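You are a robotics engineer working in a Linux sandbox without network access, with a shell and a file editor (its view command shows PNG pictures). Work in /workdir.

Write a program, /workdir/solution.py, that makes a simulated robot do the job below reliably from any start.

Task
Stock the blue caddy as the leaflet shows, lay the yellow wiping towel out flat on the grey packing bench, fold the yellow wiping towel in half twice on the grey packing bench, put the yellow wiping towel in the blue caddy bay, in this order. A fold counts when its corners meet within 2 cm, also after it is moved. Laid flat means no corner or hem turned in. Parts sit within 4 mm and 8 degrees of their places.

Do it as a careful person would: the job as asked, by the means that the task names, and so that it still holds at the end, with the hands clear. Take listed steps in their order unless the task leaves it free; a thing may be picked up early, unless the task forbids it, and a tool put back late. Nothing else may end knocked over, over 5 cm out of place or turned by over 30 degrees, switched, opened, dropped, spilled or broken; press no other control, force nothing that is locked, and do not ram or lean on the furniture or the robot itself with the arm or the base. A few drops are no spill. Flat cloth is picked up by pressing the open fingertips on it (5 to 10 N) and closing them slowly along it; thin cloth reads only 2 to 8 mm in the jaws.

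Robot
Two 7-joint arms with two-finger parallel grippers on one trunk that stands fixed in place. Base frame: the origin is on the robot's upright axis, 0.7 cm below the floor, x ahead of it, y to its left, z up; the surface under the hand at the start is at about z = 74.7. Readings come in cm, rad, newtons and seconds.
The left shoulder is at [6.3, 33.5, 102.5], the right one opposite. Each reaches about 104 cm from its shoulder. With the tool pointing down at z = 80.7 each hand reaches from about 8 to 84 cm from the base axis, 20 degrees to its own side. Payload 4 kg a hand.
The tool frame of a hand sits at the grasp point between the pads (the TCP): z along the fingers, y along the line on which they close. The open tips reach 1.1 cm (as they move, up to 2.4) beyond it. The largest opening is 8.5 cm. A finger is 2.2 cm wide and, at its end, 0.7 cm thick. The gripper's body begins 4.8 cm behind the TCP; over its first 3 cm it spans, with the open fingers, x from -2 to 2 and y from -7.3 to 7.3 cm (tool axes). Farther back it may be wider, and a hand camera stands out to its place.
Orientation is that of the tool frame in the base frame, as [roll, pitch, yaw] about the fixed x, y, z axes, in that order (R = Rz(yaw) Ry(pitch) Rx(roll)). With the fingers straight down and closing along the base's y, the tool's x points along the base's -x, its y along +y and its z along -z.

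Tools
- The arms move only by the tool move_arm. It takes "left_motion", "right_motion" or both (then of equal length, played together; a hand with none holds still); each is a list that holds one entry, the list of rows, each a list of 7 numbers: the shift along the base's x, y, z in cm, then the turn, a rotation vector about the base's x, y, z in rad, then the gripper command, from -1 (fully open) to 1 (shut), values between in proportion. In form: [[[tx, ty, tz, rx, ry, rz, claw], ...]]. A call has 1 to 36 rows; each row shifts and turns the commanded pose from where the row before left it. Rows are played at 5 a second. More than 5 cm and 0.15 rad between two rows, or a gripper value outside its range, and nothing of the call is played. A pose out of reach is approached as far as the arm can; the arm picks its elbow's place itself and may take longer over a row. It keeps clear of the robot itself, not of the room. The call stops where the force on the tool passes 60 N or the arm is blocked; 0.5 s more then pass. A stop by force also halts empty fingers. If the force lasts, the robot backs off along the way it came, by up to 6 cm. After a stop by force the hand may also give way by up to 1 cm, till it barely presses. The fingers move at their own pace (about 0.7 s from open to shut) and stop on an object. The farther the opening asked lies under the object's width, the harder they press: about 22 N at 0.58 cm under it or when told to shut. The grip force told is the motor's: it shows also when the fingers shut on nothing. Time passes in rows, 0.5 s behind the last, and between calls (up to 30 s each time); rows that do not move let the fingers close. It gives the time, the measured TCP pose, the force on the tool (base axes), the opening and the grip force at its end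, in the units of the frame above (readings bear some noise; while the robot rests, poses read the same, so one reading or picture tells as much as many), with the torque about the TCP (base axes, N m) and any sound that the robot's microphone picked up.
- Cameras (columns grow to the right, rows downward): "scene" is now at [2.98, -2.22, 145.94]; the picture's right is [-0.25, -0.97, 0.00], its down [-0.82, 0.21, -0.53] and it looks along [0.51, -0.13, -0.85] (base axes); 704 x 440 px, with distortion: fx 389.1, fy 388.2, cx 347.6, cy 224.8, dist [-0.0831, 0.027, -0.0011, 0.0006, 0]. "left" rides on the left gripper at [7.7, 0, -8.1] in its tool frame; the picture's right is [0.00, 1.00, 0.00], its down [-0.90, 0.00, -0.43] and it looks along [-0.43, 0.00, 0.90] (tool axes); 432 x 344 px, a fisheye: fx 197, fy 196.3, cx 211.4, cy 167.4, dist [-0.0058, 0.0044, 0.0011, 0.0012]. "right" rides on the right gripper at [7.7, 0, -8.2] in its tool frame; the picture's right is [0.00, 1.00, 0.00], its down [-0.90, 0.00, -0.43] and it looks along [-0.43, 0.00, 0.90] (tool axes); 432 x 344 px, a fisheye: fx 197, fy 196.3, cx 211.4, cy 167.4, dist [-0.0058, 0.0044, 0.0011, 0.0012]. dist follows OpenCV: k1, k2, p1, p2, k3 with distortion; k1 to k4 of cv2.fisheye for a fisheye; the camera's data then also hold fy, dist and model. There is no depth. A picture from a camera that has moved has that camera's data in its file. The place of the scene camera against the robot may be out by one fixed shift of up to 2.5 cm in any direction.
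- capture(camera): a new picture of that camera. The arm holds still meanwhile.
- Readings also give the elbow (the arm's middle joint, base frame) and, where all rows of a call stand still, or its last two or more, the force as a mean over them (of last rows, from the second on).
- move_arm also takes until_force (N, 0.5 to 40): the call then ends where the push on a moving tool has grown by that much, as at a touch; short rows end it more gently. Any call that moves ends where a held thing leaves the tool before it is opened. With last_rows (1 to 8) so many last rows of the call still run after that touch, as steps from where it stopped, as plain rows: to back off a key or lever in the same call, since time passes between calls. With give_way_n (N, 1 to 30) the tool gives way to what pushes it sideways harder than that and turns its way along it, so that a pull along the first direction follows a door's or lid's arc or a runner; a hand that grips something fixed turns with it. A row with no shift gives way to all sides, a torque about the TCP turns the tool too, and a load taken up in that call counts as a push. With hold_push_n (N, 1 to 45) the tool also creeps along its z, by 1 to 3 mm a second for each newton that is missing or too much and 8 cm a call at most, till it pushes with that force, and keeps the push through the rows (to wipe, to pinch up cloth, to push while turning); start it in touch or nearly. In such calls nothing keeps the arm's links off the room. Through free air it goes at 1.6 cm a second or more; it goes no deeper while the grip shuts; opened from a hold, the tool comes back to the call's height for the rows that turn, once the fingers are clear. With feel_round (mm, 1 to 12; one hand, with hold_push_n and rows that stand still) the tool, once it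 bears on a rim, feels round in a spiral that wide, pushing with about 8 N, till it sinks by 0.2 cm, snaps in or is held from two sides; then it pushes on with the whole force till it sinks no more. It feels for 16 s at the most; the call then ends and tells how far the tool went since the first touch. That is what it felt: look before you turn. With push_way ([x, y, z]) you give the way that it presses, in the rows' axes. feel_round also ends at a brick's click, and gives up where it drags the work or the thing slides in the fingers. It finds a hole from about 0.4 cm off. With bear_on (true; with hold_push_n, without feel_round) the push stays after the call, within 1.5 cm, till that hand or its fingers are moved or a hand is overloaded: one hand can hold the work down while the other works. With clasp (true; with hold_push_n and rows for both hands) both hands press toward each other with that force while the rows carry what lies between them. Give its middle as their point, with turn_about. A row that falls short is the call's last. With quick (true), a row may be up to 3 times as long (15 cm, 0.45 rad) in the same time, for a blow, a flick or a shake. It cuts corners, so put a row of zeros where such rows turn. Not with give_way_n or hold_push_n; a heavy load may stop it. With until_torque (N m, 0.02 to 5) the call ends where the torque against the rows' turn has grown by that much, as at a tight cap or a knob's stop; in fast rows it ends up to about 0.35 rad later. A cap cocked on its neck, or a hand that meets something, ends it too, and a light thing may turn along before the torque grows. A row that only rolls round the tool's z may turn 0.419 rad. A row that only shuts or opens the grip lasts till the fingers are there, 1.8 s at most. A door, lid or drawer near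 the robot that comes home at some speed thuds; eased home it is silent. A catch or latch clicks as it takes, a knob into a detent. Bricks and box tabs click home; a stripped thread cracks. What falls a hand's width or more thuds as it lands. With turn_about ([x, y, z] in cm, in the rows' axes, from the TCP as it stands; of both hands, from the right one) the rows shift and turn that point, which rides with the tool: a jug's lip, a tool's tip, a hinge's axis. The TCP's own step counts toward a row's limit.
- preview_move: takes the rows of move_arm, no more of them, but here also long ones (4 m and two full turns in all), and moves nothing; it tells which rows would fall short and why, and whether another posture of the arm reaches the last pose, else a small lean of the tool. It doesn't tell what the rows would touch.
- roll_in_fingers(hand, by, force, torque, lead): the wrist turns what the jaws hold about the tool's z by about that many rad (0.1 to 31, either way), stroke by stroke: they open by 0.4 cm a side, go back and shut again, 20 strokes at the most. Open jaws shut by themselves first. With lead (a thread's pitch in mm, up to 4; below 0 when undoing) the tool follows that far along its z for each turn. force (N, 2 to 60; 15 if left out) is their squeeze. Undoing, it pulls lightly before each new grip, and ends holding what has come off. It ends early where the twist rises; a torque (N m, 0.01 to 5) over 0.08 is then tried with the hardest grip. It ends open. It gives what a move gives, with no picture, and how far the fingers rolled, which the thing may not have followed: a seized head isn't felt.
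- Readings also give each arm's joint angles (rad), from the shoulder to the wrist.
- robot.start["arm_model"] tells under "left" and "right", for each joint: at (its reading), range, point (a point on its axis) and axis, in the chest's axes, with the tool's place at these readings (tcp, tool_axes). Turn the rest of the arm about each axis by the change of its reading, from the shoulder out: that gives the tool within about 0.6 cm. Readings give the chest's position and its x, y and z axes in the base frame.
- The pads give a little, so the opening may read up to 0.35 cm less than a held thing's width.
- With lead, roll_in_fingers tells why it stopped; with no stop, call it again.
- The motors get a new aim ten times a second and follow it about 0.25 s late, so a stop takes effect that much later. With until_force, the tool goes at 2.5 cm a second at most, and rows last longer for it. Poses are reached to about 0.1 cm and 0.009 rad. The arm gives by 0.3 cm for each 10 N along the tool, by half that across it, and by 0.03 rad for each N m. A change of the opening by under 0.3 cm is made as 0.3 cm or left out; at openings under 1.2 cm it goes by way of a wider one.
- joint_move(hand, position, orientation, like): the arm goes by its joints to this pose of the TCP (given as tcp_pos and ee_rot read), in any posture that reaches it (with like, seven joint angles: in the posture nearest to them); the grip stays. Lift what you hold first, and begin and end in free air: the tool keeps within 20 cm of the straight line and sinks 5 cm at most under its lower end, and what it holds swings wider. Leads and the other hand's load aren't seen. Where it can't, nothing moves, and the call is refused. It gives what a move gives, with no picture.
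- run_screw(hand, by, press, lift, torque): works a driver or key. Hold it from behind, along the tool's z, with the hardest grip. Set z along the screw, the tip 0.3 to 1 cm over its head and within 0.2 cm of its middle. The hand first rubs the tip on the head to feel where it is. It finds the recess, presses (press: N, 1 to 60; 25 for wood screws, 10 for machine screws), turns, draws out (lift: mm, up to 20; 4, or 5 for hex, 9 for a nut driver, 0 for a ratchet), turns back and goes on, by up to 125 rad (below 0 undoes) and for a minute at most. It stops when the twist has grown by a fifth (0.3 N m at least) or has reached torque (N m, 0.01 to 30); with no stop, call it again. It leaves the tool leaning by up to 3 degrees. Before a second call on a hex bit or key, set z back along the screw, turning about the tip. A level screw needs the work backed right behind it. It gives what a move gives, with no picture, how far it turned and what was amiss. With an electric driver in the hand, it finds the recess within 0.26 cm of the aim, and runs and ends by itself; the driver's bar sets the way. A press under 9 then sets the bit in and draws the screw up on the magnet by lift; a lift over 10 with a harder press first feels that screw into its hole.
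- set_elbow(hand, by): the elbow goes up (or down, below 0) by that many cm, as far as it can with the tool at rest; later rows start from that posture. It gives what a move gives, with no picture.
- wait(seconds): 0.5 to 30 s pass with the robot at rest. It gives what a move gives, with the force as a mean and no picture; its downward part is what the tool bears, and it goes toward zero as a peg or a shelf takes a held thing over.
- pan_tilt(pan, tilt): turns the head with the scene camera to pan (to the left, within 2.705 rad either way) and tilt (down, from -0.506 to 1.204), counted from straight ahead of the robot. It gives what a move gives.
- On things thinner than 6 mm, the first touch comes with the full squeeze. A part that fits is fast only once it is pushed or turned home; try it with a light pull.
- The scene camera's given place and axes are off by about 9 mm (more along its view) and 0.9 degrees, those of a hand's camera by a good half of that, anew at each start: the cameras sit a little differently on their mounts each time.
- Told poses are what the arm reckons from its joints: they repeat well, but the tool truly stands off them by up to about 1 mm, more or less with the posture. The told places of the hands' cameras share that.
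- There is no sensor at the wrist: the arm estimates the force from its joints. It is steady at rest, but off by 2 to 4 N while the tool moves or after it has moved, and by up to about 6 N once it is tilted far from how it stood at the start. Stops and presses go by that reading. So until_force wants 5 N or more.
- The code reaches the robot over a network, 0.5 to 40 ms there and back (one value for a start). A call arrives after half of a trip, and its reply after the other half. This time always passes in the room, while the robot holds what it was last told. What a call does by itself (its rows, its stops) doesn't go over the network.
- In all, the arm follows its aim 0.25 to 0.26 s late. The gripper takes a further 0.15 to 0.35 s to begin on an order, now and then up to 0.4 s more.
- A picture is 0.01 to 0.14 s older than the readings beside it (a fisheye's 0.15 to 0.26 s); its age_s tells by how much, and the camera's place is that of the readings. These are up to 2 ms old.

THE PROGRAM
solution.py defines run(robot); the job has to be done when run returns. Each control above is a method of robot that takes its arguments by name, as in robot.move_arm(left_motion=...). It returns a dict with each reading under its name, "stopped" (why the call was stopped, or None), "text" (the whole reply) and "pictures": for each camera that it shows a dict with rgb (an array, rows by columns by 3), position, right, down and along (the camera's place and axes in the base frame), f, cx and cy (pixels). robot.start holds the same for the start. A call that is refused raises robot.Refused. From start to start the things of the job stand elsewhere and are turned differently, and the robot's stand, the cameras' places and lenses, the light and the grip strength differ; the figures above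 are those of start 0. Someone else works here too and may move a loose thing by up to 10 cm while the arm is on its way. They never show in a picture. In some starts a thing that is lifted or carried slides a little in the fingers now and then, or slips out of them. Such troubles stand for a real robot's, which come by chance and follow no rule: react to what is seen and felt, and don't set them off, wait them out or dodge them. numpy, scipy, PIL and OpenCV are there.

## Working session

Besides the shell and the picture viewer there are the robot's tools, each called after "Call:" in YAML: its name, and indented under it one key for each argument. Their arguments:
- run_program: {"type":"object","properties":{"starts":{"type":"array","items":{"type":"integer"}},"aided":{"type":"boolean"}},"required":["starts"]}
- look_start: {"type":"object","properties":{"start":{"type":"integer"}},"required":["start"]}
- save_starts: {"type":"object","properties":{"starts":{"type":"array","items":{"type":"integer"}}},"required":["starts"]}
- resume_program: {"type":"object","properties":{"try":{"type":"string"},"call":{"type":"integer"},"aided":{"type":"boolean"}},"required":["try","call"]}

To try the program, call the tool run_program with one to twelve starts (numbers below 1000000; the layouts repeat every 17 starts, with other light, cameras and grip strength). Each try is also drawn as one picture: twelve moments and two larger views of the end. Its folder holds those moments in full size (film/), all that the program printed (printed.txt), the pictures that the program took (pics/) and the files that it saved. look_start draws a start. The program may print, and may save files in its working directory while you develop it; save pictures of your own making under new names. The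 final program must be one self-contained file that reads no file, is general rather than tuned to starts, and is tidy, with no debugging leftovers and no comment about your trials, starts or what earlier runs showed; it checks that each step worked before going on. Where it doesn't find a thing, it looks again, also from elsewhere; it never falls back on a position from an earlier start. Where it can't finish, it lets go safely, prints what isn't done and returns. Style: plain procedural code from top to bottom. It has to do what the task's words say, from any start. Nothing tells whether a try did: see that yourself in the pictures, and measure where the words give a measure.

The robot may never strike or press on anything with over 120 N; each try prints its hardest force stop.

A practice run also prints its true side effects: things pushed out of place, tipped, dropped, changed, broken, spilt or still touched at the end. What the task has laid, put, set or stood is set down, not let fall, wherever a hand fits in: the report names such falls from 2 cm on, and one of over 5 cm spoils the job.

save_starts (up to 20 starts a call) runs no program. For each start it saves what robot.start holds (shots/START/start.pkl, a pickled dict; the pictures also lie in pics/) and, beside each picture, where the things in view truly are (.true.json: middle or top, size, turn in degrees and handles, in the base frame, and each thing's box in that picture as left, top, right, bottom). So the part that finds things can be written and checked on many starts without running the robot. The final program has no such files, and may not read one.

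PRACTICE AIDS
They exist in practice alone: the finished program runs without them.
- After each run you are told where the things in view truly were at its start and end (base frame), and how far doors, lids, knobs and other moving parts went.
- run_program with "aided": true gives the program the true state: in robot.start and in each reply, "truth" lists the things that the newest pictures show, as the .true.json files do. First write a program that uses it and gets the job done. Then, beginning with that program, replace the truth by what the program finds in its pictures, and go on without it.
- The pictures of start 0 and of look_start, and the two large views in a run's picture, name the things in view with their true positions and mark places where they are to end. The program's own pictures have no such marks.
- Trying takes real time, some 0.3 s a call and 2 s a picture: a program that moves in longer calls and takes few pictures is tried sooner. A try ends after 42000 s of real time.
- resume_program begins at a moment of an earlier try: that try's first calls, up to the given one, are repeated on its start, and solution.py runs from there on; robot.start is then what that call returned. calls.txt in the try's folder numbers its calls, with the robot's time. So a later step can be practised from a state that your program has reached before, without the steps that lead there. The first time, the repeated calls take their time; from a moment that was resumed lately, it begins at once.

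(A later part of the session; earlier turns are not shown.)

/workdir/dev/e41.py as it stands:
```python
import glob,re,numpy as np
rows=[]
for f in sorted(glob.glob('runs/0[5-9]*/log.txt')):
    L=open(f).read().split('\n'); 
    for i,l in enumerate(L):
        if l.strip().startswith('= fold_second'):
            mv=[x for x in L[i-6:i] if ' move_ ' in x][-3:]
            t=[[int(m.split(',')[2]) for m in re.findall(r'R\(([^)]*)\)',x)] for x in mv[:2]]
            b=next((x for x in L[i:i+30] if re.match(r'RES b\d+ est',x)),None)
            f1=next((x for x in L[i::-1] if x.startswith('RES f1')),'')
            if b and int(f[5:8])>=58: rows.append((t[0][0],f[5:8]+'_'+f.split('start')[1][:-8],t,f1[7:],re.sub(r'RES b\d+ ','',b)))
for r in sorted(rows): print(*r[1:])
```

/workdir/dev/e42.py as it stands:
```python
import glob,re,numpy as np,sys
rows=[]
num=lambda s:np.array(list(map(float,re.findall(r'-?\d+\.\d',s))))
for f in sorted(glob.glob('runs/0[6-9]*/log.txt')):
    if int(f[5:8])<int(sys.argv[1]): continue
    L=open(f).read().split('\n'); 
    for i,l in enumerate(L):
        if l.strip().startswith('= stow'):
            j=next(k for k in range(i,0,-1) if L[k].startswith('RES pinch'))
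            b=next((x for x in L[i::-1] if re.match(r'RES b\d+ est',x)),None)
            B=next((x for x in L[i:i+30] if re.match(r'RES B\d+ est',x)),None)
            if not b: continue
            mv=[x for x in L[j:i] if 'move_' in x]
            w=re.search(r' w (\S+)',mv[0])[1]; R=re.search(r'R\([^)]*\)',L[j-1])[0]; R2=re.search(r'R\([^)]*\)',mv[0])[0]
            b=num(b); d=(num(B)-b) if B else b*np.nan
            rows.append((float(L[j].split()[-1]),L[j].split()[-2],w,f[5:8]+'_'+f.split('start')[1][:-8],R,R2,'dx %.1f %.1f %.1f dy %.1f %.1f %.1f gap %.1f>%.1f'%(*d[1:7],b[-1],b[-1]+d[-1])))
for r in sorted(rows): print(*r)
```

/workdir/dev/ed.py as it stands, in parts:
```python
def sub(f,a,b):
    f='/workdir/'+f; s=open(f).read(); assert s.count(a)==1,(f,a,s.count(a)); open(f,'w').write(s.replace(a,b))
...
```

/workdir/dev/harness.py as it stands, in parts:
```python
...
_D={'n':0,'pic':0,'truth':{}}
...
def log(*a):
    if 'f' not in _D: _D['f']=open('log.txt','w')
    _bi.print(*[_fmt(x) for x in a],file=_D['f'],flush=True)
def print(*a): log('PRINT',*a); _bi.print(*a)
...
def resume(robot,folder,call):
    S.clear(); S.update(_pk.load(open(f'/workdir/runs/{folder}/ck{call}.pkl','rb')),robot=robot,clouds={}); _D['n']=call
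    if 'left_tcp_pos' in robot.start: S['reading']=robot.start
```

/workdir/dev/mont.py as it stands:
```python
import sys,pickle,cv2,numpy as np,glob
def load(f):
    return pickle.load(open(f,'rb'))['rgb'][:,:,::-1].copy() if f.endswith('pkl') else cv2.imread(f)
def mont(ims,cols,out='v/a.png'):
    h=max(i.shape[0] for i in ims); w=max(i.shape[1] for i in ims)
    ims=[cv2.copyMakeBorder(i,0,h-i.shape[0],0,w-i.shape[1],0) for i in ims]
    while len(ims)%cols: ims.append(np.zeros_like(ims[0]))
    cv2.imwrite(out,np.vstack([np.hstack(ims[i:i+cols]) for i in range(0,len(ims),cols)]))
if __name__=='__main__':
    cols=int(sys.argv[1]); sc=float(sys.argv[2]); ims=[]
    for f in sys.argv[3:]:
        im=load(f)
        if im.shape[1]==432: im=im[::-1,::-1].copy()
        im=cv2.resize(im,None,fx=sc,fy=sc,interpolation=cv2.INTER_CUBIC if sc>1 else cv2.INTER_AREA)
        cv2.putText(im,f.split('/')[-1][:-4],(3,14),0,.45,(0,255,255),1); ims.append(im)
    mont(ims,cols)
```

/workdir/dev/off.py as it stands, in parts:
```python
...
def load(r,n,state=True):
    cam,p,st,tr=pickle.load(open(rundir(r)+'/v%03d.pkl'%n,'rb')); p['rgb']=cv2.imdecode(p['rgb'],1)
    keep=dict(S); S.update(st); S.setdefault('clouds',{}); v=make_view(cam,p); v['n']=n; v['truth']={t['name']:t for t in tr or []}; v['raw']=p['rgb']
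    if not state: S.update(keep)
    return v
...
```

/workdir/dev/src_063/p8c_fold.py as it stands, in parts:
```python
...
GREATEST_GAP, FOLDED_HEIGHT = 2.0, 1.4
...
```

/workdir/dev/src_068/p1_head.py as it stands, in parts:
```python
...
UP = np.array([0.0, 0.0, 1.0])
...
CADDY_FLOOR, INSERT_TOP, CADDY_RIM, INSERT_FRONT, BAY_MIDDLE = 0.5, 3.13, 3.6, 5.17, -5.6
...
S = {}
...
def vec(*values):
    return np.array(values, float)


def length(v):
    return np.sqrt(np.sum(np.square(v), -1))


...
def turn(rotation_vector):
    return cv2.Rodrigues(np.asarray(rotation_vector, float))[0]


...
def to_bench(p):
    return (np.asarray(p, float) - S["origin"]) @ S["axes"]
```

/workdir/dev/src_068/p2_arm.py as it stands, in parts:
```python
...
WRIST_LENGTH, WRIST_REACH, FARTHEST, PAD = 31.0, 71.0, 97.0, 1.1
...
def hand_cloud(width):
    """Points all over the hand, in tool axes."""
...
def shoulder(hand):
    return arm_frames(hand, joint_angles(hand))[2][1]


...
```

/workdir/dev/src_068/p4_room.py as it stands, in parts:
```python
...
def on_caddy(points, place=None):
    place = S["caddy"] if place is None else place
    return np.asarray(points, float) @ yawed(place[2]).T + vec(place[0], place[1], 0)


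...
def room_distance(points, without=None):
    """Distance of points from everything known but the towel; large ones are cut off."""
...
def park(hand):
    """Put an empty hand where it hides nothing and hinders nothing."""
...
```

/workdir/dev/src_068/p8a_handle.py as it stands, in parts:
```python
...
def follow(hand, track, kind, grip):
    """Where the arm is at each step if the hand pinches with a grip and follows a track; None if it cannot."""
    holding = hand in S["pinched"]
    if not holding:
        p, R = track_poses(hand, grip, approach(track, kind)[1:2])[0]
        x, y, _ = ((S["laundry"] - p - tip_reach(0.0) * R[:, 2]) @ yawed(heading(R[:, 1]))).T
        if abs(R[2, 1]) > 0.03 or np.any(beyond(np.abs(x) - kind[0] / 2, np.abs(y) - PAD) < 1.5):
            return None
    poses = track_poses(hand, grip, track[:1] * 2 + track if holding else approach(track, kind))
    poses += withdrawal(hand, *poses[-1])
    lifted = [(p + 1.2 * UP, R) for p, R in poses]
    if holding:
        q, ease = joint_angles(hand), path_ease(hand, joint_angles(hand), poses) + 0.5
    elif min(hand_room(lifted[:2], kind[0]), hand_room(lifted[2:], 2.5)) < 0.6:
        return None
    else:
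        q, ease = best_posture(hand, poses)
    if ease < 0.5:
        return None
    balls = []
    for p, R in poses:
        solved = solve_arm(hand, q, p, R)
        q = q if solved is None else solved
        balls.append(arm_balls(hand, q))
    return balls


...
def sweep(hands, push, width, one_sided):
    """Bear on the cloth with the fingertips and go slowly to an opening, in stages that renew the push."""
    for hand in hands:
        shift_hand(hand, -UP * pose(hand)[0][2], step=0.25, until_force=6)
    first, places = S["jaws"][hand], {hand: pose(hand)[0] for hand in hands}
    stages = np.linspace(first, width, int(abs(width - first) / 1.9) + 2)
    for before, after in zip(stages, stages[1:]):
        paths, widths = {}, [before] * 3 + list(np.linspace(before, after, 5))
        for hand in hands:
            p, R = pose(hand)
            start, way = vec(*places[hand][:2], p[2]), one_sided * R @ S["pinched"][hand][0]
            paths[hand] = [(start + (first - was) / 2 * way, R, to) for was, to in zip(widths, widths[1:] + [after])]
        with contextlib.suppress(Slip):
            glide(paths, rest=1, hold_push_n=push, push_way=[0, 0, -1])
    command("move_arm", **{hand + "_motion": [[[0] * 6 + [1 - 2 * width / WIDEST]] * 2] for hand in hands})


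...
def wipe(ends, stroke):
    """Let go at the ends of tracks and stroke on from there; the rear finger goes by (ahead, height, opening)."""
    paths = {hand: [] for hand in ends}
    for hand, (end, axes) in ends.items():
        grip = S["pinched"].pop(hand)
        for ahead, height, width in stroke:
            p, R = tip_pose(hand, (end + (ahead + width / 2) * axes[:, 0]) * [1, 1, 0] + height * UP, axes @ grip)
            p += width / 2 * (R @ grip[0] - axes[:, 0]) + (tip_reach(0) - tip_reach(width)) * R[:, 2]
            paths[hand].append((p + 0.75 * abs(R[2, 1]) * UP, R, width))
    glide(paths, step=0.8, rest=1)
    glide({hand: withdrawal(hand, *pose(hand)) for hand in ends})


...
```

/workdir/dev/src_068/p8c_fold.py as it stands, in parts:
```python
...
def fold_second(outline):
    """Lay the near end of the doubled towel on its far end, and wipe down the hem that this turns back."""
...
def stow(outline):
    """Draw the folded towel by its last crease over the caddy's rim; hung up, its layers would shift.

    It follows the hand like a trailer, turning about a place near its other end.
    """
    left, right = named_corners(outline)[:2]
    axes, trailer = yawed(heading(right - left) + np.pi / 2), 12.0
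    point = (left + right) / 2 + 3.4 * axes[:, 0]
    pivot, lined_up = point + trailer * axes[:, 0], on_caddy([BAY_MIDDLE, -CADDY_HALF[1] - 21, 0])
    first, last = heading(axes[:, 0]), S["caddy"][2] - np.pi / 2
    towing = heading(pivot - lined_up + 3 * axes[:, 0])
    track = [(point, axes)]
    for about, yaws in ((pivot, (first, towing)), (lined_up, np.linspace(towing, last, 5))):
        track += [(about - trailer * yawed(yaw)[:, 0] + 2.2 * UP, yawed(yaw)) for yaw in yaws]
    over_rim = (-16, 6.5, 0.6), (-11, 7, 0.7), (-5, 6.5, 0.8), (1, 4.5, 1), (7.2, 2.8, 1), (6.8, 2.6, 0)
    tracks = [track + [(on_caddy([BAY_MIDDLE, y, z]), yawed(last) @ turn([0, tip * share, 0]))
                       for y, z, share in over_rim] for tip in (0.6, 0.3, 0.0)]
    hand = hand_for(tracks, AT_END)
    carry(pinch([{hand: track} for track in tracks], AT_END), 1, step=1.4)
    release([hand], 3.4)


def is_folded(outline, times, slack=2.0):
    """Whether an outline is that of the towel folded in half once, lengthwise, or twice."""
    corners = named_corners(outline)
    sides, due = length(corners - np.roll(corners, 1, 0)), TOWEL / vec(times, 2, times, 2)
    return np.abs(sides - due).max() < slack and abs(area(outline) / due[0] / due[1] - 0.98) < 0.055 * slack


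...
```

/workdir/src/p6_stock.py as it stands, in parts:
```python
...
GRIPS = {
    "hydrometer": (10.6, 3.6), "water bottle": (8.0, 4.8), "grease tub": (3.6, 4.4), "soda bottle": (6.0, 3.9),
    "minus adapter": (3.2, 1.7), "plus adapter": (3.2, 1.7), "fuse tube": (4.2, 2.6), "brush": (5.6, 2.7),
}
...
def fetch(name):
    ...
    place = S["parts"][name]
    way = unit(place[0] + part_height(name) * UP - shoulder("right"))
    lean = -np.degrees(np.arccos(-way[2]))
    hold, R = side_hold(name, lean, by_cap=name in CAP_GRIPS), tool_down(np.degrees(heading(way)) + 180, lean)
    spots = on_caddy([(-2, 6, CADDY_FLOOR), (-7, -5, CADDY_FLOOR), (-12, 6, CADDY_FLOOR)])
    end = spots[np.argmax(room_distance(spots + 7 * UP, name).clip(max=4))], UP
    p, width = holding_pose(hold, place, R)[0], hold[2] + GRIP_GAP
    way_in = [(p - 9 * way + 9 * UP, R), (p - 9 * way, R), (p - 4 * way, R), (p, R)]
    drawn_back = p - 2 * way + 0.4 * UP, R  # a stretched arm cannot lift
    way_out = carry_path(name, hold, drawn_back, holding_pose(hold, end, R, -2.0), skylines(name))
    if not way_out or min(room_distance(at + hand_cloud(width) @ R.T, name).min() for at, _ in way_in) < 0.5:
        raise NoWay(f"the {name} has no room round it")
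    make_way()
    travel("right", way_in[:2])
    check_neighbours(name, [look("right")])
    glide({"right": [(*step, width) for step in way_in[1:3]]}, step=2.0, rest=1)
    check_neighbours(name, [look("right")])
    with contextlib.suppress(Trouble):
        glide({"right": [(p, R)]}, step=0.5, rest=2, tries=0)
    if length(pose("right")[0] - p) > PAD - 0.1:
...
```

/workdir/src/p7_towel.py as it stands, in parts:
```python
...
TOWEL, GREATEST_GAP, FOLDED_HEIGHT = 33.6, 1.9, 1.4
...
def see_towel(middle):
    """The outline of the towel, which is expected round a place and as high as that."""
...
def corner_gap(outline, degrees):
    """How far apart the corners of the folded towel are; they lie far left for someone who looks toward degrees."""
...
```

```bash
cd /workdir
cat > /tmp/e.py <<'E'
exec(open('/workdir/dev/ed.py').read())
f='src/p6_stock.py'
sub(f,'''    drawn_back = p - 2 * way + 0.4 * UP, R  # a stretched arm cannot lift
''','''    drawn_back = p - max(length(p - shoulder("right")) - FARTHEST, 0) * way, R  # a stretched arm cannot lift
''')
sub(f,'''    if not way_out or min(room_distance(at + hand_cloud(width) @ R.T, name).min() for at, _ in way_in) < 0.5:
''','''    room = [room_distance(at + hand_cloud(width) @ R.T, name).min() for at, _ in way_in]
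    room += list(room_distance(place[0] + 3 * UP + np.linspace(p, drawn_back[0], 4) - p, name) - GRIPS[name][1] / 2)
    if not way_out or min(room) < 0.3:
''')
f='src/p8a_handle.py'
sub(f,'if abs(R[2, 1]) > 0.03 or np.any(','if abs(track[0][1][:, 2] @ R[:, 1]) > 0.03 or np.any(')
sub(f,'''            start, way = vec(*places[hand][:2], p[2]), one_sided * R @ S["pinched"][hand][0]
''','''            way = one_sided * R @ S["pinched"][hand][0]
            start = vec(*places[hand][:2], p[2] - (first - before) / 2 * way[2])
''')
sub(f,'p + 0.75 * abs(R[2, 1]) * UP','p + X.get("k",0.75) * abs(R[2, 1]) * UP')
f='src/p8c_fold.py'
sub(f,'''    point = (left + right) / 2 + 3.4 * axes[:, 0]
''','''    point = (left + right) / 2 + X.get("inset",3.4) * axes[:, 0]
    AT_END = X.get("w",5.8), True, False, (0,)
''')
sub(f,'''    track = [(point, axes)]
    for about''','''    track = [(point + FOLDED_HEIGHT * UP, axes @ turn([0, -X.get("tilt",0), 0]))]
    for about''')
sub('src/p1_head.py','S = {}\n','S = {}\nX = {}\n')
E
python3 /tmp/e.py; cat > dev/d24.py <<'E'

def dev_run(robot):
    import glob,re
    best=None
    for line in open('/workdir/dev/moments.txt').read().split('\n'):
        if line:
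            folder,call=line.split()[:2]; st=_pk.load(open(f'/workdir/runs/{folder}/ck{call}.pkl','rb'))['reading']
            d=sum(length(np.subtract(st[k],robot.start[k])) for k in ('left_tcp_pos','right_tcp_pos'))+.01*abs(st['time_s']-robot.start['time_s'])
            if best is None or d<best[0]: best=d,folder,int(call),line.split(None,2)[2]
    resume(robot,best[1],best[2]); X.update(eval('dict(%s)'%best[3])); log('RES',best)
    outline=see_towel(S['site']+[4,0,1.0])
    if is_folded(outline,1):
        fold_second(outline); park('right')
        outline=see_towel(S["site"] + [TOWEL / 4, 0, FOLDED_HEIGHT])
    else:
        _D['order']=np.argsort(to_bench(_D['truth']['yellow wiping towel']['own_corners'])[:,2])
    corner_gap(outline,0)
    if X.get('stop'): return
    _D['film']=True
    stow(outline); park('right'); _D['film']=False
    outline=see_towel(on_caddy([BAY_MIDDLE, 0, CADDY_FLOOR + FOLDED_HEIGHT]))
    corner_gap(outline,-90)
E
./mk.sh dev/d24.py; grep -E "^>> (stow|fold_second)" runs/069*/log.txt runs/068_start165/log.txt runs/063_start1{38,41,47,46}/log.txt runs/060_start11[78]/log.txt | cut -c6- | sed 's/.log.txt:>>//;s/at call//' | tr '\n' ';'
```

```text
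069_start149 fold_second  427;069_start149 fold_second  692;069_start149 stow  717;069_start30 fold_second  432;069_start30 stow  499;069_start47 fold_second  514;069_start47 stow  560;069_start47 fold_second  790;069_start64 fold_second  724;069_start64 stow  790;068_start165 fold_second  358;068_start165 stow  383;068_start165 fold_second  777;068_start165 stow  802;063_start138 fold_second  363;063_start138 stow  388;063_start141 fold_second  364;063_start141 fold_second  625;063_start141 stow  669;063_start147 fold_second  398;063_start147 stow  423;063_start146 fold_second  302;063_start146 fold_second  540;063_start146 fold_second  827;063_start146 stow  852;060_start117 fold_second  413;060_start117 stow  438;060_start117 fold_second  533;060_start117 stow  558;060_start118 fold_second  331;060_start118 fold_second  531;060_start118 stow  596;
```

```bash
cd /workdir && cat > dev/moments.txt <<'E'
069_start30 432 k=2.0,tilt=0.22
069_start149 427 k=2.0,tilt=0.22
068_start165 383 tilt=0.22
063_start138 388 tilt=0.22
E
```

```text
(no output)
```

Call:
resume_program:
  try: "069_start30"
  call: 432
  aided: true

```text
start 30: the program ran to its end; ended at 1097 s after 55 calls; force stops 0; side effects: none; picture: runs/070_start30/film.png
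truly, at the start (base frame, cm): soda wash bottle middle [96.1, -5.8, 80.2], turned -30.0 degrees; top-up water bottle middle [108.2, -8.5, 81.2], turned 10.0 degrees; terminal grease tub middle [87.0, 13.5, 77.6], turned -123.0 degrees; bulb hydrometer middle [82.8, 7.2, 82.1], turned -123.0 degrees; spare fuse tube middle [80.3, 17.9, 78.3], turned -123.0 degrees; plus post adapter middle [65.5, 21.2, 76.8], turned 120.0 degrees; minus post adapter middle [72.0, 28.2, 76.8], turned 151.0 degrees; terminal brush middle [69.5, 16.0, 79.2], turned -123.0 degrees; yellow wiping towel middle [56.3, -27.7, 76.3], its own corners [[52.8, -29.9, 74.7], [48.5, -21.1, 74.7], [58.1, -18.6, 76.7], [57.3, -42.6, 74.7]], 30% lying open; grey packing bench top [66.0, -47.4, 74.4], turned -123.0 degrees; blue caddy bay top [65.6, -2.7, 74.9], turned -123.0 degrees; supplies stand middle [81.6, 12.5, 75.4], turned -123.0 degrees; blue work t-shirt middle [38.9, -55.1, 78.5], its own corners (two of the hem, then the upper outer ends) [[50.0, -46.2, 74.6], [40.4, -56.2, 74.5], [37.3, -43.8, 74.7], [49.3, -53.6, 74.5]], the middle of its top edge [30.5, -66.3, 75.3], 13% lying open; blue call-out caddy middle [70.2, -5.7, 76.2], turned -123.0 degrees
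truly, at the end (base frame, cm): soda wash bottle middle [79.6, -15.2, 80.7], turned -31.0 degrees; top-up water bottle middle [85.3, -6.7, 81.7], turned 10.0 degrees; terminal grease tub middle [76.9, -19.7, 77.6], turned -138.0 degrees; bulb hydrometer middle [82.3, -11.2, 82.1], turned -124.0 degrees; spare fuse tube middle [72.1, -16.6, 78.3], turned -134.0 degrees; plus post adapter middle [80.7, -3.5, 77.3], turned 120.0 degrees; minus post adapter middle [77.8, -7.7, 77.3], turned 106.0 degrees; terminal brush middle [75.0, -12.0, 79.2], turned -124.0 degrees; yellow wiping towel middle [66.6, -1.8, 76.1], its own corners [[69.0, -12.6, 75.2], [69.1, -13.1, 75.8], [69.3, -13.0, 76.3], [69.6, -11.2, 76.9]], 26% lying open; grey packing bench top [66.0, -47.4, 74.4], turned -123.0 degrees; blue caddy bay top [65.6, -2.7, 74.9], turned -123.0 degrees; blue call-out caddy middle [70.2, -5.7, 76.2], turned -123.0 degrees; supplies stand middle [81.6, 12.5, 75.4], turned -123.0 degrees; blue work t-shirt middle [38.9, -55.0, 78.5], its own corners (two of the hem, then the upper outer ends) [[50.2, -46.6, 74.6], [40.4, -56.2, 74.6], [37.2, -43.7, 74.7], [49.3, -53.6, 74.5]], the middle of its top edge [30.5, -66.3, 75.3], 13% lying open
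```

Call:
resume_program:
  try: "068_start165"
  call: 383
  aided: true

```text
start 165: the program ran to its end; ended at 944 s after 34 calls; force stops 0; side effects: none; picture: runs/071_start165/film.png
truly, at the start (base frame, cm): soda wash bottle middle [43.7, 60.8, 80.9], turned 48.0 degrees; top-up water bottle middle [53.3, 54.8, 81.9], turned -78.0 degrees; terminal grease tub middle [71.3, 58.2, 77.4], turned 114.0 degrees; bulb hydrometer middle [35.6, 59.2, 82.4], turned -9.0 degrees; spare fuse tube middle [61.3, 64.2, 78.0], turned 97.0 degrees; plus post adapter middle [37.6, 51.5, 77.6], turned -78.0 degrees; minus post adapter middle [24.8, 45.1, 77.1], turned -7.0 degrees; terminal brush middle [22.9, 56.1, 79.0], turned 116.0 degrees; yellow wiping towel middle [51.5, 9.8, 76.6], its own corners [[50.6, 5.7, 75.0], [41.3, 8.9, 75.0], [46.3, 17.5, 76.9], [62.7, 0.0, 75.0]], 30% lying open; grey packing bench top [72.4, 2.8, 74.7], turned -78.0 degrees; blue caddy bay top [40.3, 34.0, 75.2], turned -78.0 degrees; supplies stand middle [40.8, 56.1, 75.6], turned -78.0 degrees; blue call-out caddy middle [45.7, 35.1, 76.5], turned -78.0 degrees; blue work t-shirt middle [58.7, -21.9, 78.8], its own corners (two of the hem, then the upper outer ends) [[60.3, -7.7, 74.9], [60.5, -21.5, 74.8], [49.5, -15.0, 75.0], [65.0, -13.5, 74.8]], the middle of its top edge [60.8, -35.7, 75.6], 13% lying open; call-out leaflet middle [93.1, 52.0, 88.0], turned -79.0 degrees
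truly, at the end (base frame, cm): soda wash bottle middle [59.1, 35.3, 80.9], turned 47.0 degrees; top-up water bottle middle [57.1, 45.3, 81.9], turned -78.0 degrees; terminal grease tub middle [60.3, 30.0, 77.9], turned 113.0 degrees; bulb hydrometer middle [58.1, 40.0, 82.4], turned -9.0 degrees; spare fuse tube middle [54.8, 29.0, 78.5], turned 96.0 degrees; plus post adapter middle [51.6, 44.2, 77.6], turned -78.0 degrees; minus post adapter middle [52.7, 39.3, 77.6], turned -96.0 degrees; terminal brush middle [53.6, 33.9, 79.5], turned 100.0 degrees; yellow wiping towel middle [39.8, 35.6, 76.4], its own corners [[49.0, 30.9, 77.2], [48.9, 29.7, 75.5], [49.5, 29.7, 76.0], [49.3, 29.3, 76.9]], 25% lying open; grey packing bench top [72.4, 2.8, 74.7], turned -78.0 degrees; blue caddy bay top [40.3, 34.0, 75.2], turned -78.0 degrees; blue call-out caddy middle [45.7, 35.1, 76.5], turned -78.0 degrees; supplies stand middle [40.8, 56.1, 75.6], turned -78.0 degrees; blue work t-shirt middle [58.7, -21.9, 78.8], its own corners (two of the hem, then the upper outer ends) [[59.1, -7.6, 74.9], [60.5, -21.5, 74.8], [49.5, -15.0, 74.9], [65.0, -13.5, 74.8]], the middle of its top edge [60.8, -35.7, 75.6], 13% lying open
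```

```bash
cd /workdir; grep -E "^(RES|!!)" runs/07*/log.txt | grep -v "left the tool" | cut -c6-200
```

```text
070_start30/log.txt:RES (0.07 069_start30 432 k=2.0,tilt=0.22)
070_start30/log.txt:RES f1 far (0.6 0.2) near (0.4 0.4)
070_start30/log.txt:RES pinch l 1.20 r 1.24
070_start30/log.txt:RES b6 est1.4 x(0.5 0.9 -0.6) y(0.3 0.3 -0.2) z(2.1) GAP 1.6
070_start30/log.txt:RES pinch l 1.04
070_start30/log.txt:RES B12 est2.0 x(0.4 0.2 -1.5) y(0.4 0.5 -0.3) z(2.6) GAP 2.0
071_start165/log.txt:RES (0.05 068_start165 383 tilt=0.22)
071_start165/log.txt:RES notfolded 1
071_start165/log.txt:RES b3 est1.8 x(0.8 0.8 -0.6) y(0.4 -0.1 -0.2) z(2.2) GAP 1.6
071_start165/log.txt:RES pinch l 0.91
071_start165/log.txt:RES B9 est1.3 x(0.1 0.5 -1.2) y(0.6 0.3 0.3) z(2.6) GAP 1.6
```

```bash
cd /workdir && grep -v " pic " runs/071_start165/log.txt | awk '/>> stow/,/= stow/' | cut -c1-130 | sed -n 6,17p; cat > /tmp/v.py <<'E'
exec(open('/workdir/dev/off.py').read())
ims=[]
for a in sys.argv[1:]:
    r,n=a.split(':'); v=load(r,int(n)); raw=np.clip(v['rgb'][:,:,::-1]*150,0,255).astype('u1')
    ims.append(cv2.resize(raw[110:290,120:300],(540,540),interpolation=cv2.INTER_CUBIC))
mont(ims,min(3,len(ims)))
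E
cp /tmp/v.py dev/pv.py; python3 dev/pv.py 070_start30:7 071_start165:4; grep -n "def mont" -A6 dev/off.py
```

```text
#395 move_ t891 l [ -0.52 -29.08 6.07] R(-88,-0,13) F [-1 0 2] w 5.83 q3 1.12 ey -28.89 
#396 move_ t895 l [ -0.49 -29.16 2.74] R(-88,-0,13) F [ 0 -1 4] w 5.83 q3 1.05 ey -29.71 {until_force:6}
#397 move_ t898 l [ 0.16 -29.17 2.81] R(-88,-0,13) F [-2 0 8] w 4.41 q3 1.05 ey -29.70 {hold_push_n:8}
#398 move_ t900 l [ 0.83 -29.1 3.15] R(-88,0,13) F [-2 -2 8] w 2.93 q3 1.05 ey -29.53 {hold_push_n:8}
#399 move_ t903 l [ 1.61 -29.13 3.43] R(-88,-0,12) F [-4 -2 8] w 1.56 q3 1.06 ey -29.45 {hold_push_n:8}
#400 move_ t906 l [ 2.34 -29.06 4.02] R(-88,-0,12) F [-4 -1 12] w 0.91 q3 1.06 ey -29.27 {hold_push_n:8}
#401 move_ t907 l [ 2.34 -29.06 4.02] R(-88,-0,12) F [-3 0 12] w 0.91 q3 1.06 ey -29.27 
RES pinch l 0.91
TW pinch 5 (14.5 -21.1 2.1) (15.3 -20.9 0.4) (16.1 -20.5 1.0) (16.1 -21.0 2.0) open 0.23 top 4.7 
#403 move_ t915 l [-12.52 -22.73 4.22] R(-142,0,0) F [-1 -4 5] w 0.87 q3 0.81 ey -21.45 
#404 move_ t922 l [-5.53 0.11 5.94] R(-179,-0,-34) F [ 0 -2 3] w 0.84 q3 0.94 ey -25.18 
#405 move_ t926 l [-5.4 7.09 4.78] R(-179,-0,-1) F [2 2 6] w 0.80 q3 0.42 ey 0.42 
```

```bash
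cd /workdir && grep -rn "def mont" -A5 dev/*.py | head -8 | cut -c1-200; ls -t v | head -2
```

```text
dev/mont.py:4:def mont(ims,cols,out='v/a.png'):
dev/mont.py-5-    h=max(i.shape[0] for i in ims); w=max(i.shape[1] for i in ims)
dev/mont.py-6-    ims=[cv2.copyMakeBorder(i,0,h-i.shape[0],0,w-i.shape[1],0) for i in ims]
dev/mont.py-7-    while len(ims)%cols: ims.append(np.zeros_like(ims[0]))
dev/mont.py-8-    cv2.imwrite(out,np.vstack([np.hstack(ims[i:i+cols]) for i in range(0,len(ims),cols)]))
dev/mont.py-9-if __name__=='__main__':
a.png
b.png
```

View /workdir/v/a.png

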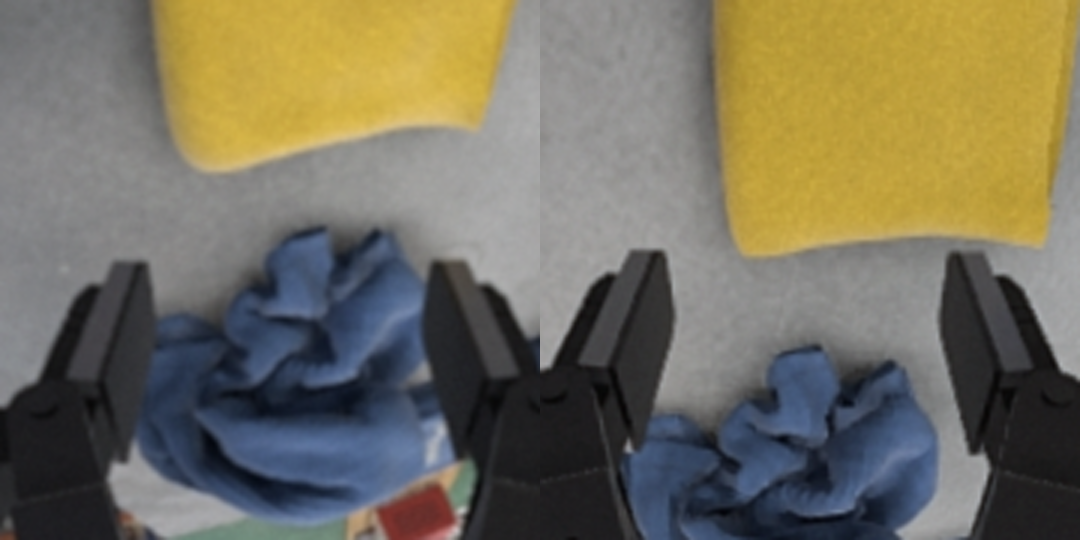

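```bash
cd /workdir && sed -i 's/110:290,120:300/120:340,100:320/;s/(540,540)/(440,440)/' dev/pv.py; python3 dev/pv.py 070_start30:8 071_start165:5
```

```text
(no output)
```

View /workdir/v/a.png

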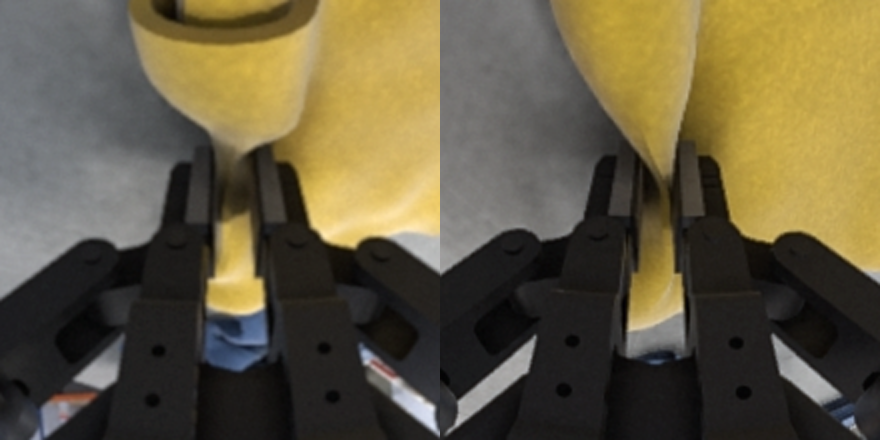

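```bash
cd /workdir && grep -v " pic " runs/069_start47/log.txt | awk '/>> trail at call 983/,/TROUBLE/' | grep -v "plan_pinch" | cut -c1-110 | tail -14; grep -v " pic " runs/069_start47/log.txt | awk '/>> turn_over at call 896/,/= turn_over/' | cut -c1-110 | tail -9;  python3 - <<'E'
import glob,re
for f in sorted(glob.glob('/workdir/runs/06*/log.txt')):
    L=[l for l in open(f) if 'pic' not in l and 'NOTE' not in l]
    for i,l in enumerate(L):
        if l.startswith('>> unfold'):
            out=[]
            for x in L[i:]:
                if x.startswith('>> fold_first'): break
                if x.startswith('>> '): out.append(x[3:5])
                if x.startswith('TW see'): out.append(re.search(r'open (\S+)',x)[1][1:])
                if x.startswith('PRINT'): out.append('!')
                if x.startswith('RES pinch') and len(out)<3: out.append('w'+x.split()[-1])
            print(f[14:-8],' '.join(out[1:]))
E
```

```text
#984 move_ t2458 r [ 1.74 -42.72 34.01] R(-156,-0,0) F [1 0 0] w 4.41 q3 -0.00 ey -54.89 
#985 joint t2467 r [ 9.47 -34.27 16.47] R(27,-8,-0) F [ 1 -1 1] w 4.41 q3 -0.79 ey -55.77 
#987 move_ t2469 r [ 9.46 -34.21 5.52] R(27,-8,-0) F [0 0 1] w 4.41 q3 -0.72 ey -54.99 
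#988 move_ t2472 r [ 9.51 -34.16 3.17] R(27,-8,0) F [-1 0 3] w 4.41 q3 -0.71 ey -54.69 {until_force:6}
#989 move_ t2475 r [ 9.4 -33.72 3.21] R(27,-8,0) F [ 0 -3 8] w 2.93 q3 -0.71 ey -54.41 {hold_push_n:8}
#990 move_ t2478 r [ 8.82 -32.76 3.3 ] R(27,-8,-0) F [-1 -3 8] w 1.51 q3 -0.70 ey -53.64 {hold_push_n:8}
#991 move_ t2481 r [ 8.57 -32.37 3.33] R(27,-8,-0) F [ 0 -5 8] w 0.87 q3 -0.70 ey -53.44 {hold_push_n:8}
#992 move_ t2482 r [ 8.57 -32.37 3.33] R(27,-8,-0) F [ 0 -5 8] w 0.87 q3 -0.70 ey -53.44 
RES pinch r 0.87
#993 move_ t2483 r [ 8.3 -32.17 4.26] R(27,-8,-0) F [ 0 0 -1] w 2.00 q3 -0.71 ey -53.41 
#994 move_ t2485 r [ 8.29 -32.18 4.26] R(27,-8,-0) F [ 0 -1 -1] w 0.84 q3 -0.71 ey -53.41 
#995 move_ t2487 r [ 8.55 -32.31 5.16] R(27,-8,-0) F [0 0 0] w 2.03 q3 -0.72 ey -53.55 
#996 move_ t2488 r [ 8.55 -32.31 5.16] R(27,-8,-0) F [0 0 0] w 0.00 q3 -0.72 ey -53.55 
!! TROUBLE in trail the right hand did not get the towel
#904 move_ t2262 l [ 16.81 -23.97 3.45] R(-11,49,0) F [2 2 9] w 0.81 q3 -0.30 ey -9.64 
RES pinch l 0.81
#905 move_ t2264 l [ 16.32 -24.4 3.71] R(-11,48,-0) F [ 1 -2 2] w 2.00 q3 -0.32 ey -9.63 
#906 move_ t2266 l [ 16.28 -24.45 3.75] R(-11,48,-1) F [ 2 -2 2] w 0.49 q3 -0.34 ey -9.38 
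#907 move_ t2274 l [ 5.97 -26.14 35.76] R(-12,43,-2) F [-2 -1 -1] w 0.49 q3 -0.50 ey -7.27 
#908 move_ t2282 l [-12.53 -29.22 5.17] R(-11,0,0) F [-1 0 1] w 0.49 q3 -0.47 ey -12.29 
#909 move_ t2285 l [-12.52 -29.24 8.68] R(-11,-0,-0) F [ 0 2 -1] w 4.09 q3 -0.48 ey -12.33 
#910 move_ t2287 l [-12.55 -29.22 19.33] R(-11,0,0) F [0 0 0] w 4.09 q3 -0.49 ey -13.24 
= turn_over -> None [9.0s]
060_start117 tu w0.84 .40 sp .98
060_start118 tu w0.41 .32 sp .55 tr .50 .58 .98
060_start122 tu w0.86 .42 sp .40 tr ! .40 sp tr ! .40 sp tr ! .40 sp tr ! .40 sp tr ! .40 sp tr ! .40 sp tr ! .40 sp tr ! .40 sp tr ! .40 sp tr ! .40 sp tr ! .40 sp tr ! .40 sp tr ! !
061_start133 tu w0.00 ! .26 un tu .28 sp tr .37 .30 ! .32 sp .36 tr .42 .52 .89 sp .98
061_start133 tu w0.39 .28 sp tr .37 .30 ! .32 sp .36 tr .42 .52 .89 sp .98
061_start135 tu w0.41 .32 sp ! .47 tr .41 .50 .91 sp .98
063_start141 tu w0.72 .31 sp .47 tr .42 .54 .64 sp .96 sp .99
063_start144 tu w0.45 .30 sp .75 tr .39 .47 .68 sp .98
063_start146 tu w0.80 .34 sp .39 tr .35 .24 tr .40 .50 .97
063_start146 tu w0.08 ! .27 un tu .29 sp tr .39 .22 tr .46 .56 .92 sp .84 sp .98
063_start146 tu w0.80 .29 sp tr .39 .22 tr .46 .56 .92 sp .84 sp .98
068_start165 tu w0.72 .38 sp .47 tr .38 .26 tr .22 .23 tr .40 .19 .19 sp tr .31 .20 tr .43 .27 tr .62 .49 .70 sp .97
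069_start149 tu w0.36 .31 sp tr .33 .41 .86 sp .98 sp .98
069_start47 tu w0.67 .38 sp .39 tr .32 .21 tr .48 .60 .87 sp .99 sp .97
069_start47 tu w0.81 .42 sp tr .41 .27 tr ! .26 sp tr ! .26 sp tr ! .26 sp tr ! .26 sp tr ! .26 sp tr .49 .56 .96 sp ! .99
```

```bash
cd /workdir && cat > dev/e43.py <<'E'
import glob,re,numpy as np,sys
rows=[]
num=lambda s:np.array(list(map(float,re.findall(r'-?\d+\.\d',s))))
for f in sorted(glob.glob('runs/0[6-9]*/log.txt')):
    if int(f[5:8])<int(sys.argv[1]): continue
    prev=None; st=None; k=0
    for l in open(f):
        if l.startswith('>> '): prev=st=None; k=0
        m=re.search(r't\d+ (\w) .*R\((.*?)\).* w 1.[23].*until_force',l)
        if m: st=m[1],list(map(int,m[2].split(',')))
        if re.match(r'RES [bB]\d+ est',l):
            v=num(l)
            if prev is not None and st: d=v-prev; k+=1; rows.append((l[4],st[0],abs(st[1][1]),st[1][0],f[5:8]+'_'+f.split('start')[1][:-8],k,'dx %.1f %.1f %.1f dy %.1f %.1f %.1f gap %.1f>%.1f'%(*d[1:7],prev[-1],v[-1])))
            prev=v; st=None
for r in sorted(rows): print(*r)
E
python3 dev/e43.py 63
```

```text
B l 0 -182 063_140 1 dx 0.0 0.0 0.4 dy 0.0 0.0 -0.2 gap 1.7>1.4
B l 0 -182 063_145 1 dx 0.0 0.0 0.4 dy 0.0 0.0 -0.2 gap 2.1>1.9
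B l 0 -182 063_145 3 dx 0.0 0.1 0.1 dy 0.0 0.0 0.0 gap 1.8>1.8
B l 0 -182 068_163 1 dx -0.1 0.0 0.1 dy 0.0 -0.1 0.0 gap 1.5>1.3
B l 0 -182 068_165 1 dx 0.0 0.6 1.6 dy 0.0 -0.3 -0.9 gap 2.3>1.9
B l 0 -182 068_165 2 dx 0.4 0.5 1.0 dy -0.2 -0.4 -0.3 gap 1.9>2.1
B l 0 -181 068_163 2 dx 0.1 0.1 0.8 dy 0.0 0.1 -0.4 gap 1.3>1.1
B l 0 -181 068_167 1 dx 0.0 0.1 0.7 dy 0.0 0.0 -0.2 gap 1.6>1.2
B l 0 -180 063_140 2 dx 0.0 0.1 0.4 dy -0.1 -0.1 -0.1 gap 1.4>1.2
B l 0 -180 063_145 2 dx 0.0 0.0 0.2 dy 0.0 0.0 -0.1 gap 1.9>1.8
B l 0 -179 063_142 1 dx 0.2 0.3 0.9 dy -0.1 0.0 -0.1 gap 1.6>1.2
B l 0 -179 063_145 4 dx 0.1 0.0 0.3 dy 0.1 0.0 -0.1 gap 1.8>1.8
B l 0 -178 063_144 1 dx 0.0 0.0 0.7 dy 0.0 0.0 -0.2 gap 1.5>0.9
B l 0 -178 063_150 1 dx -0.1 -0.1 0.2 dy 0.0 0.0 0.1 gap 1.7>1.5
B l 0 -177 063_138 1 dx 0.0 0.2 0.6 dy 0.0 0.0 0.1 gap 2.6>2.1
B l 0 -177 063_147 1 dx 0.0 0.1 0.3 dy 0.0 -0.1 0.1 gap 2.5>2.4
B l 0 -177 063_148 1 dx 0.0 0.1 0.1 dy 0.0 0.0 0.2 gap 2.0>2.0
B l 0 -177 063_148 3 dx 0.0 0.0 -0.1 dy 0.0 0.0 0.2 gap 1.8>2.0
B l 0 -176 068_168 1 dx 0.1 0.4 1.0 dy -0.1 -0.1 -0.1 gap 1.7>1.5
B l 0 -175 063_138 2 dx 0.1 0.4 0.6 dy 0.0 -0.1 -0.1 gap 2.1>1.9
B l 0 -175 063_147 3 dx 0.1 0.0 0.0 dy 0.0 0.0 0.1 gap 2.1>2.1
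B l 0 -175 063_148 2 dx 0.0 0.1 0.3 dy 0.0 0.0 0.0 gap 2.0>1.8
B l 0 -175 063_148 4 dx 0.0 0.1 0.4 dy 0.0 0.0 -0.1 gap 2.0>1.7
B l 0 -175 063_150 2 dx 0.1 0.1 0.8 dy 0.0 0.0 -0.2 gap 1.5>0.9
B l 0 -174 063_147 4 dx -0.1 0.0 0.4 dy 0.0 0.0 -0.1 gap 2.1>1.8
B l 0 -174 068_164 1 dx 0.1 0.0 0.9 dy 0.0 0.0 -0.1 gap 1.7>1.4
B l 0 -173 063_147 2 dx 0.0 0.1 0.4 dy -0.1 -0.1 -0.1 gap 2.4>2.1
B l 0 -169 063_141 3 dx -0.1 0.0 0.1 dy -0.1 -0.1 -0.1 gap 2.4>2.3
B l 0 -169 063_141 4 dx 0.1 0.1 0.5 dy 0.1 0.0 -0.1 gap 2.3>1.9
B l 0 -169 068_165 1 dx 0.0 0.0 0.6 dy 0.0 0.0 0.3 gap 3.9>3.3
B l 0 -167 063_141 2 dx 0.1 0.2 0.3 dy 0.1 0.1 0.0 gap 2.5>2.4
B l 0 -163 063_146 2 dx 0.1 0.1 0.3 dy 0.1 0.0 0.0 gap 1.8>1.7
B l 0 -163 068_165 3 dx 0.0 0.1 1.0 dy 0.0 0.0 0.2 gap 3.0>2.3
B l 0 15 068_165 2 dx 0.0 0.1 0.4 dy 0.0 0.1 0.0 gap 3.3>3.0
B l 5 -183 069_30 2 dx 0.2 0.3 1.6 dy 0.0 0.0 -0.6 gap 2.0>2.2
B l 7 -185 069_30 1 dx 0.5 0.6 0.9 dy 0.0 -0.3 -0.2 gap 2.2>2.0
B l 7 -175 069_64 1 dx -0.1 0.0 0.6 dy 0.0 -0.1 0.0 gap 2.0>1.6
B l 24 -151 063_143 1 dx 0.0 0.1 0.3 dy 0.0 0.1 0.2 gap 2.5>2.3
B l 32 -148 063_141 1 dx 0.0 0.0 0.8 dy 0.0 0.0 0.2 gap 3.3>2.5
B l 32 -144 063_146 1 dx -0.1 0.1 0.6 dy -0.1 -0.1 -0.2 gap 2.3>1.8
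B l 40 -147 069_149 1 dx 0.3 0.3 0.7 dy 0.1 0.0 -0.2 gap 1.8>2.1
b l 0 -89 063_146 3 dx 0.0 0.1 0.1 dy 0.0 -0.1 0.2 gap 2.1>2.0
b l 0 -87 063_144 3 dx 0.1 0.0 0.1 dy 0.0 -0.1 0.0 gap 2.2>2.1
b l 0 -86 063_144 2 dx 0.1 0.1 -0.1 dy 0.0 -0.1 0.1 gap 2.1>2.2
b l 0 -84 063_141 1 dx 0.0 0.0 0.1 dy 0.0 -0.1 0.1 gap 1.7>1.6
b l 0 -84 063_144 1 dx -0.1 0.1 0.2 dy 0.0 0.1 0.2 gap 2.2>2.1
b l 0 -84 063_145 1 dx 0.1 0.0 7.1 dy 0.0 0.0 0.2 gap 8.1>1.2
b l 0 -84 063_146 2 dx -0.1 -0.1 0.1 dy -0.1 -0.1 0.3 gap 2.0>1.9
b l 0 -84 063_146 3 dx 0.1 0.0 0.1 dy 0.0 0.0 0.2 gap 1.9>2.0
b l 0 -83 063_146 1 dx 0.0 0.0 0.4 dy 0.0 0.0 0.0 gap 2.4>2.0
b l 0 -81 063_146 2 dx 0.1 0.0 0.0 dy -0.2 -0.2 0.1 gap 2.1>2.1
b l 0 -80 063_146 1 dx 0.0 0.1 0.4 dy 0.1 0.0 0.1 gap 2.4>2.1
b l 0 -80 064_143 1 dx 0.0 0.1 0.9 dy 0.0 0.0 0.5 gap 2.6>1.7
b l 0 -79 063_148 1 dx -0.1 0.1 0.2 dy -0.1 -0.1 0.0 gap 1.9>1.9
b l 0 -79 064_143 2 dx 0.1 0.2 0.1 dy 0.0 0.0 0.2 gap 1.7>1.8
b l 0 -77 063_141 1 dx 0.1 0.0 -0.9 dy 0.1 0.0 1.8 gap 1.7>3.2
b l 0 -77 064_143 3 dx -0.1 0.0 -0.2 dy 0.1 0.0 0.2 gap 1.8>2.0
b l 0 -73 063_141 2 dx -0.1 0.1 0.1 dy -0.1 0.0 -0.1 gap 3.2>3.0
b l 0 -72 063_141 3 dx 0.1 0.0 0.3 dy 0.1 0.0 0.0 gap 3.0>2.9
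b l 32 -231 069_47 2 dx 0.0 0.0 -1.4 dy -0.2 -0.1 1.1 gap 2.6>3.6
b l 40 -239 069_64 2 dx 0.2 0.3 0.3 dy -0.2 -0.5 0.1 gap 2.4>2.4
b l 41 -236 069_47 1 dx 0.0 0.0 0.2 dy 0.0 -0.1 0.7 gap 2.1>1.8
b l 48 -247 069_47 3 dx 0.0 0.2 0.7 dy 0.0 -0.4 0.9 gap 3.6>3.4
b l 48 -243 069_30 2 dx 0.0 0.0 0.1 dy 0.0 -0.3 0.2 gap 2.3>2.2
b l 48 -242 069_149 3 dx 0.1 -0.4 -0.5 dy -0.1 -0.6 -0.1 gap 2.3>2.2
b l 48 -230 069_47 1 dx 0.0 0.1 -0.1 dy 0.1 0.0 0.3 gap 2.6>2.6
b r 0 -105 069_149 4 dx 0.1 0.0 0.1 dy -0.2 -0.2 -0.1 gap 2.2>2.4
b r 0 -101 069_47 4 dx 0.1 0.0 0.2 dy 0.0 0.0 0.4 gap 3.4>3.4
b r 0 -86 069_30 1 dx 0.1 0.0 0.1 dy -0.1 -0.2 0.0 gap 2.5>2.3
b r 0 -85 069_149 2 dx 0.0 0.1 -0.1 dy 0.0 0.0 0.1 gap 2.2>2.3
b r 0 -82 069_149 1 dx 0.1 0.0 0.2 dy 0.0 0.0 0.0 gap 2.2>2.2
b r 0 -82 069_64 1 dx 0.0 0.1 0.3 dy -0.1 0.0 -0.2 gap 2.3>2.4
```

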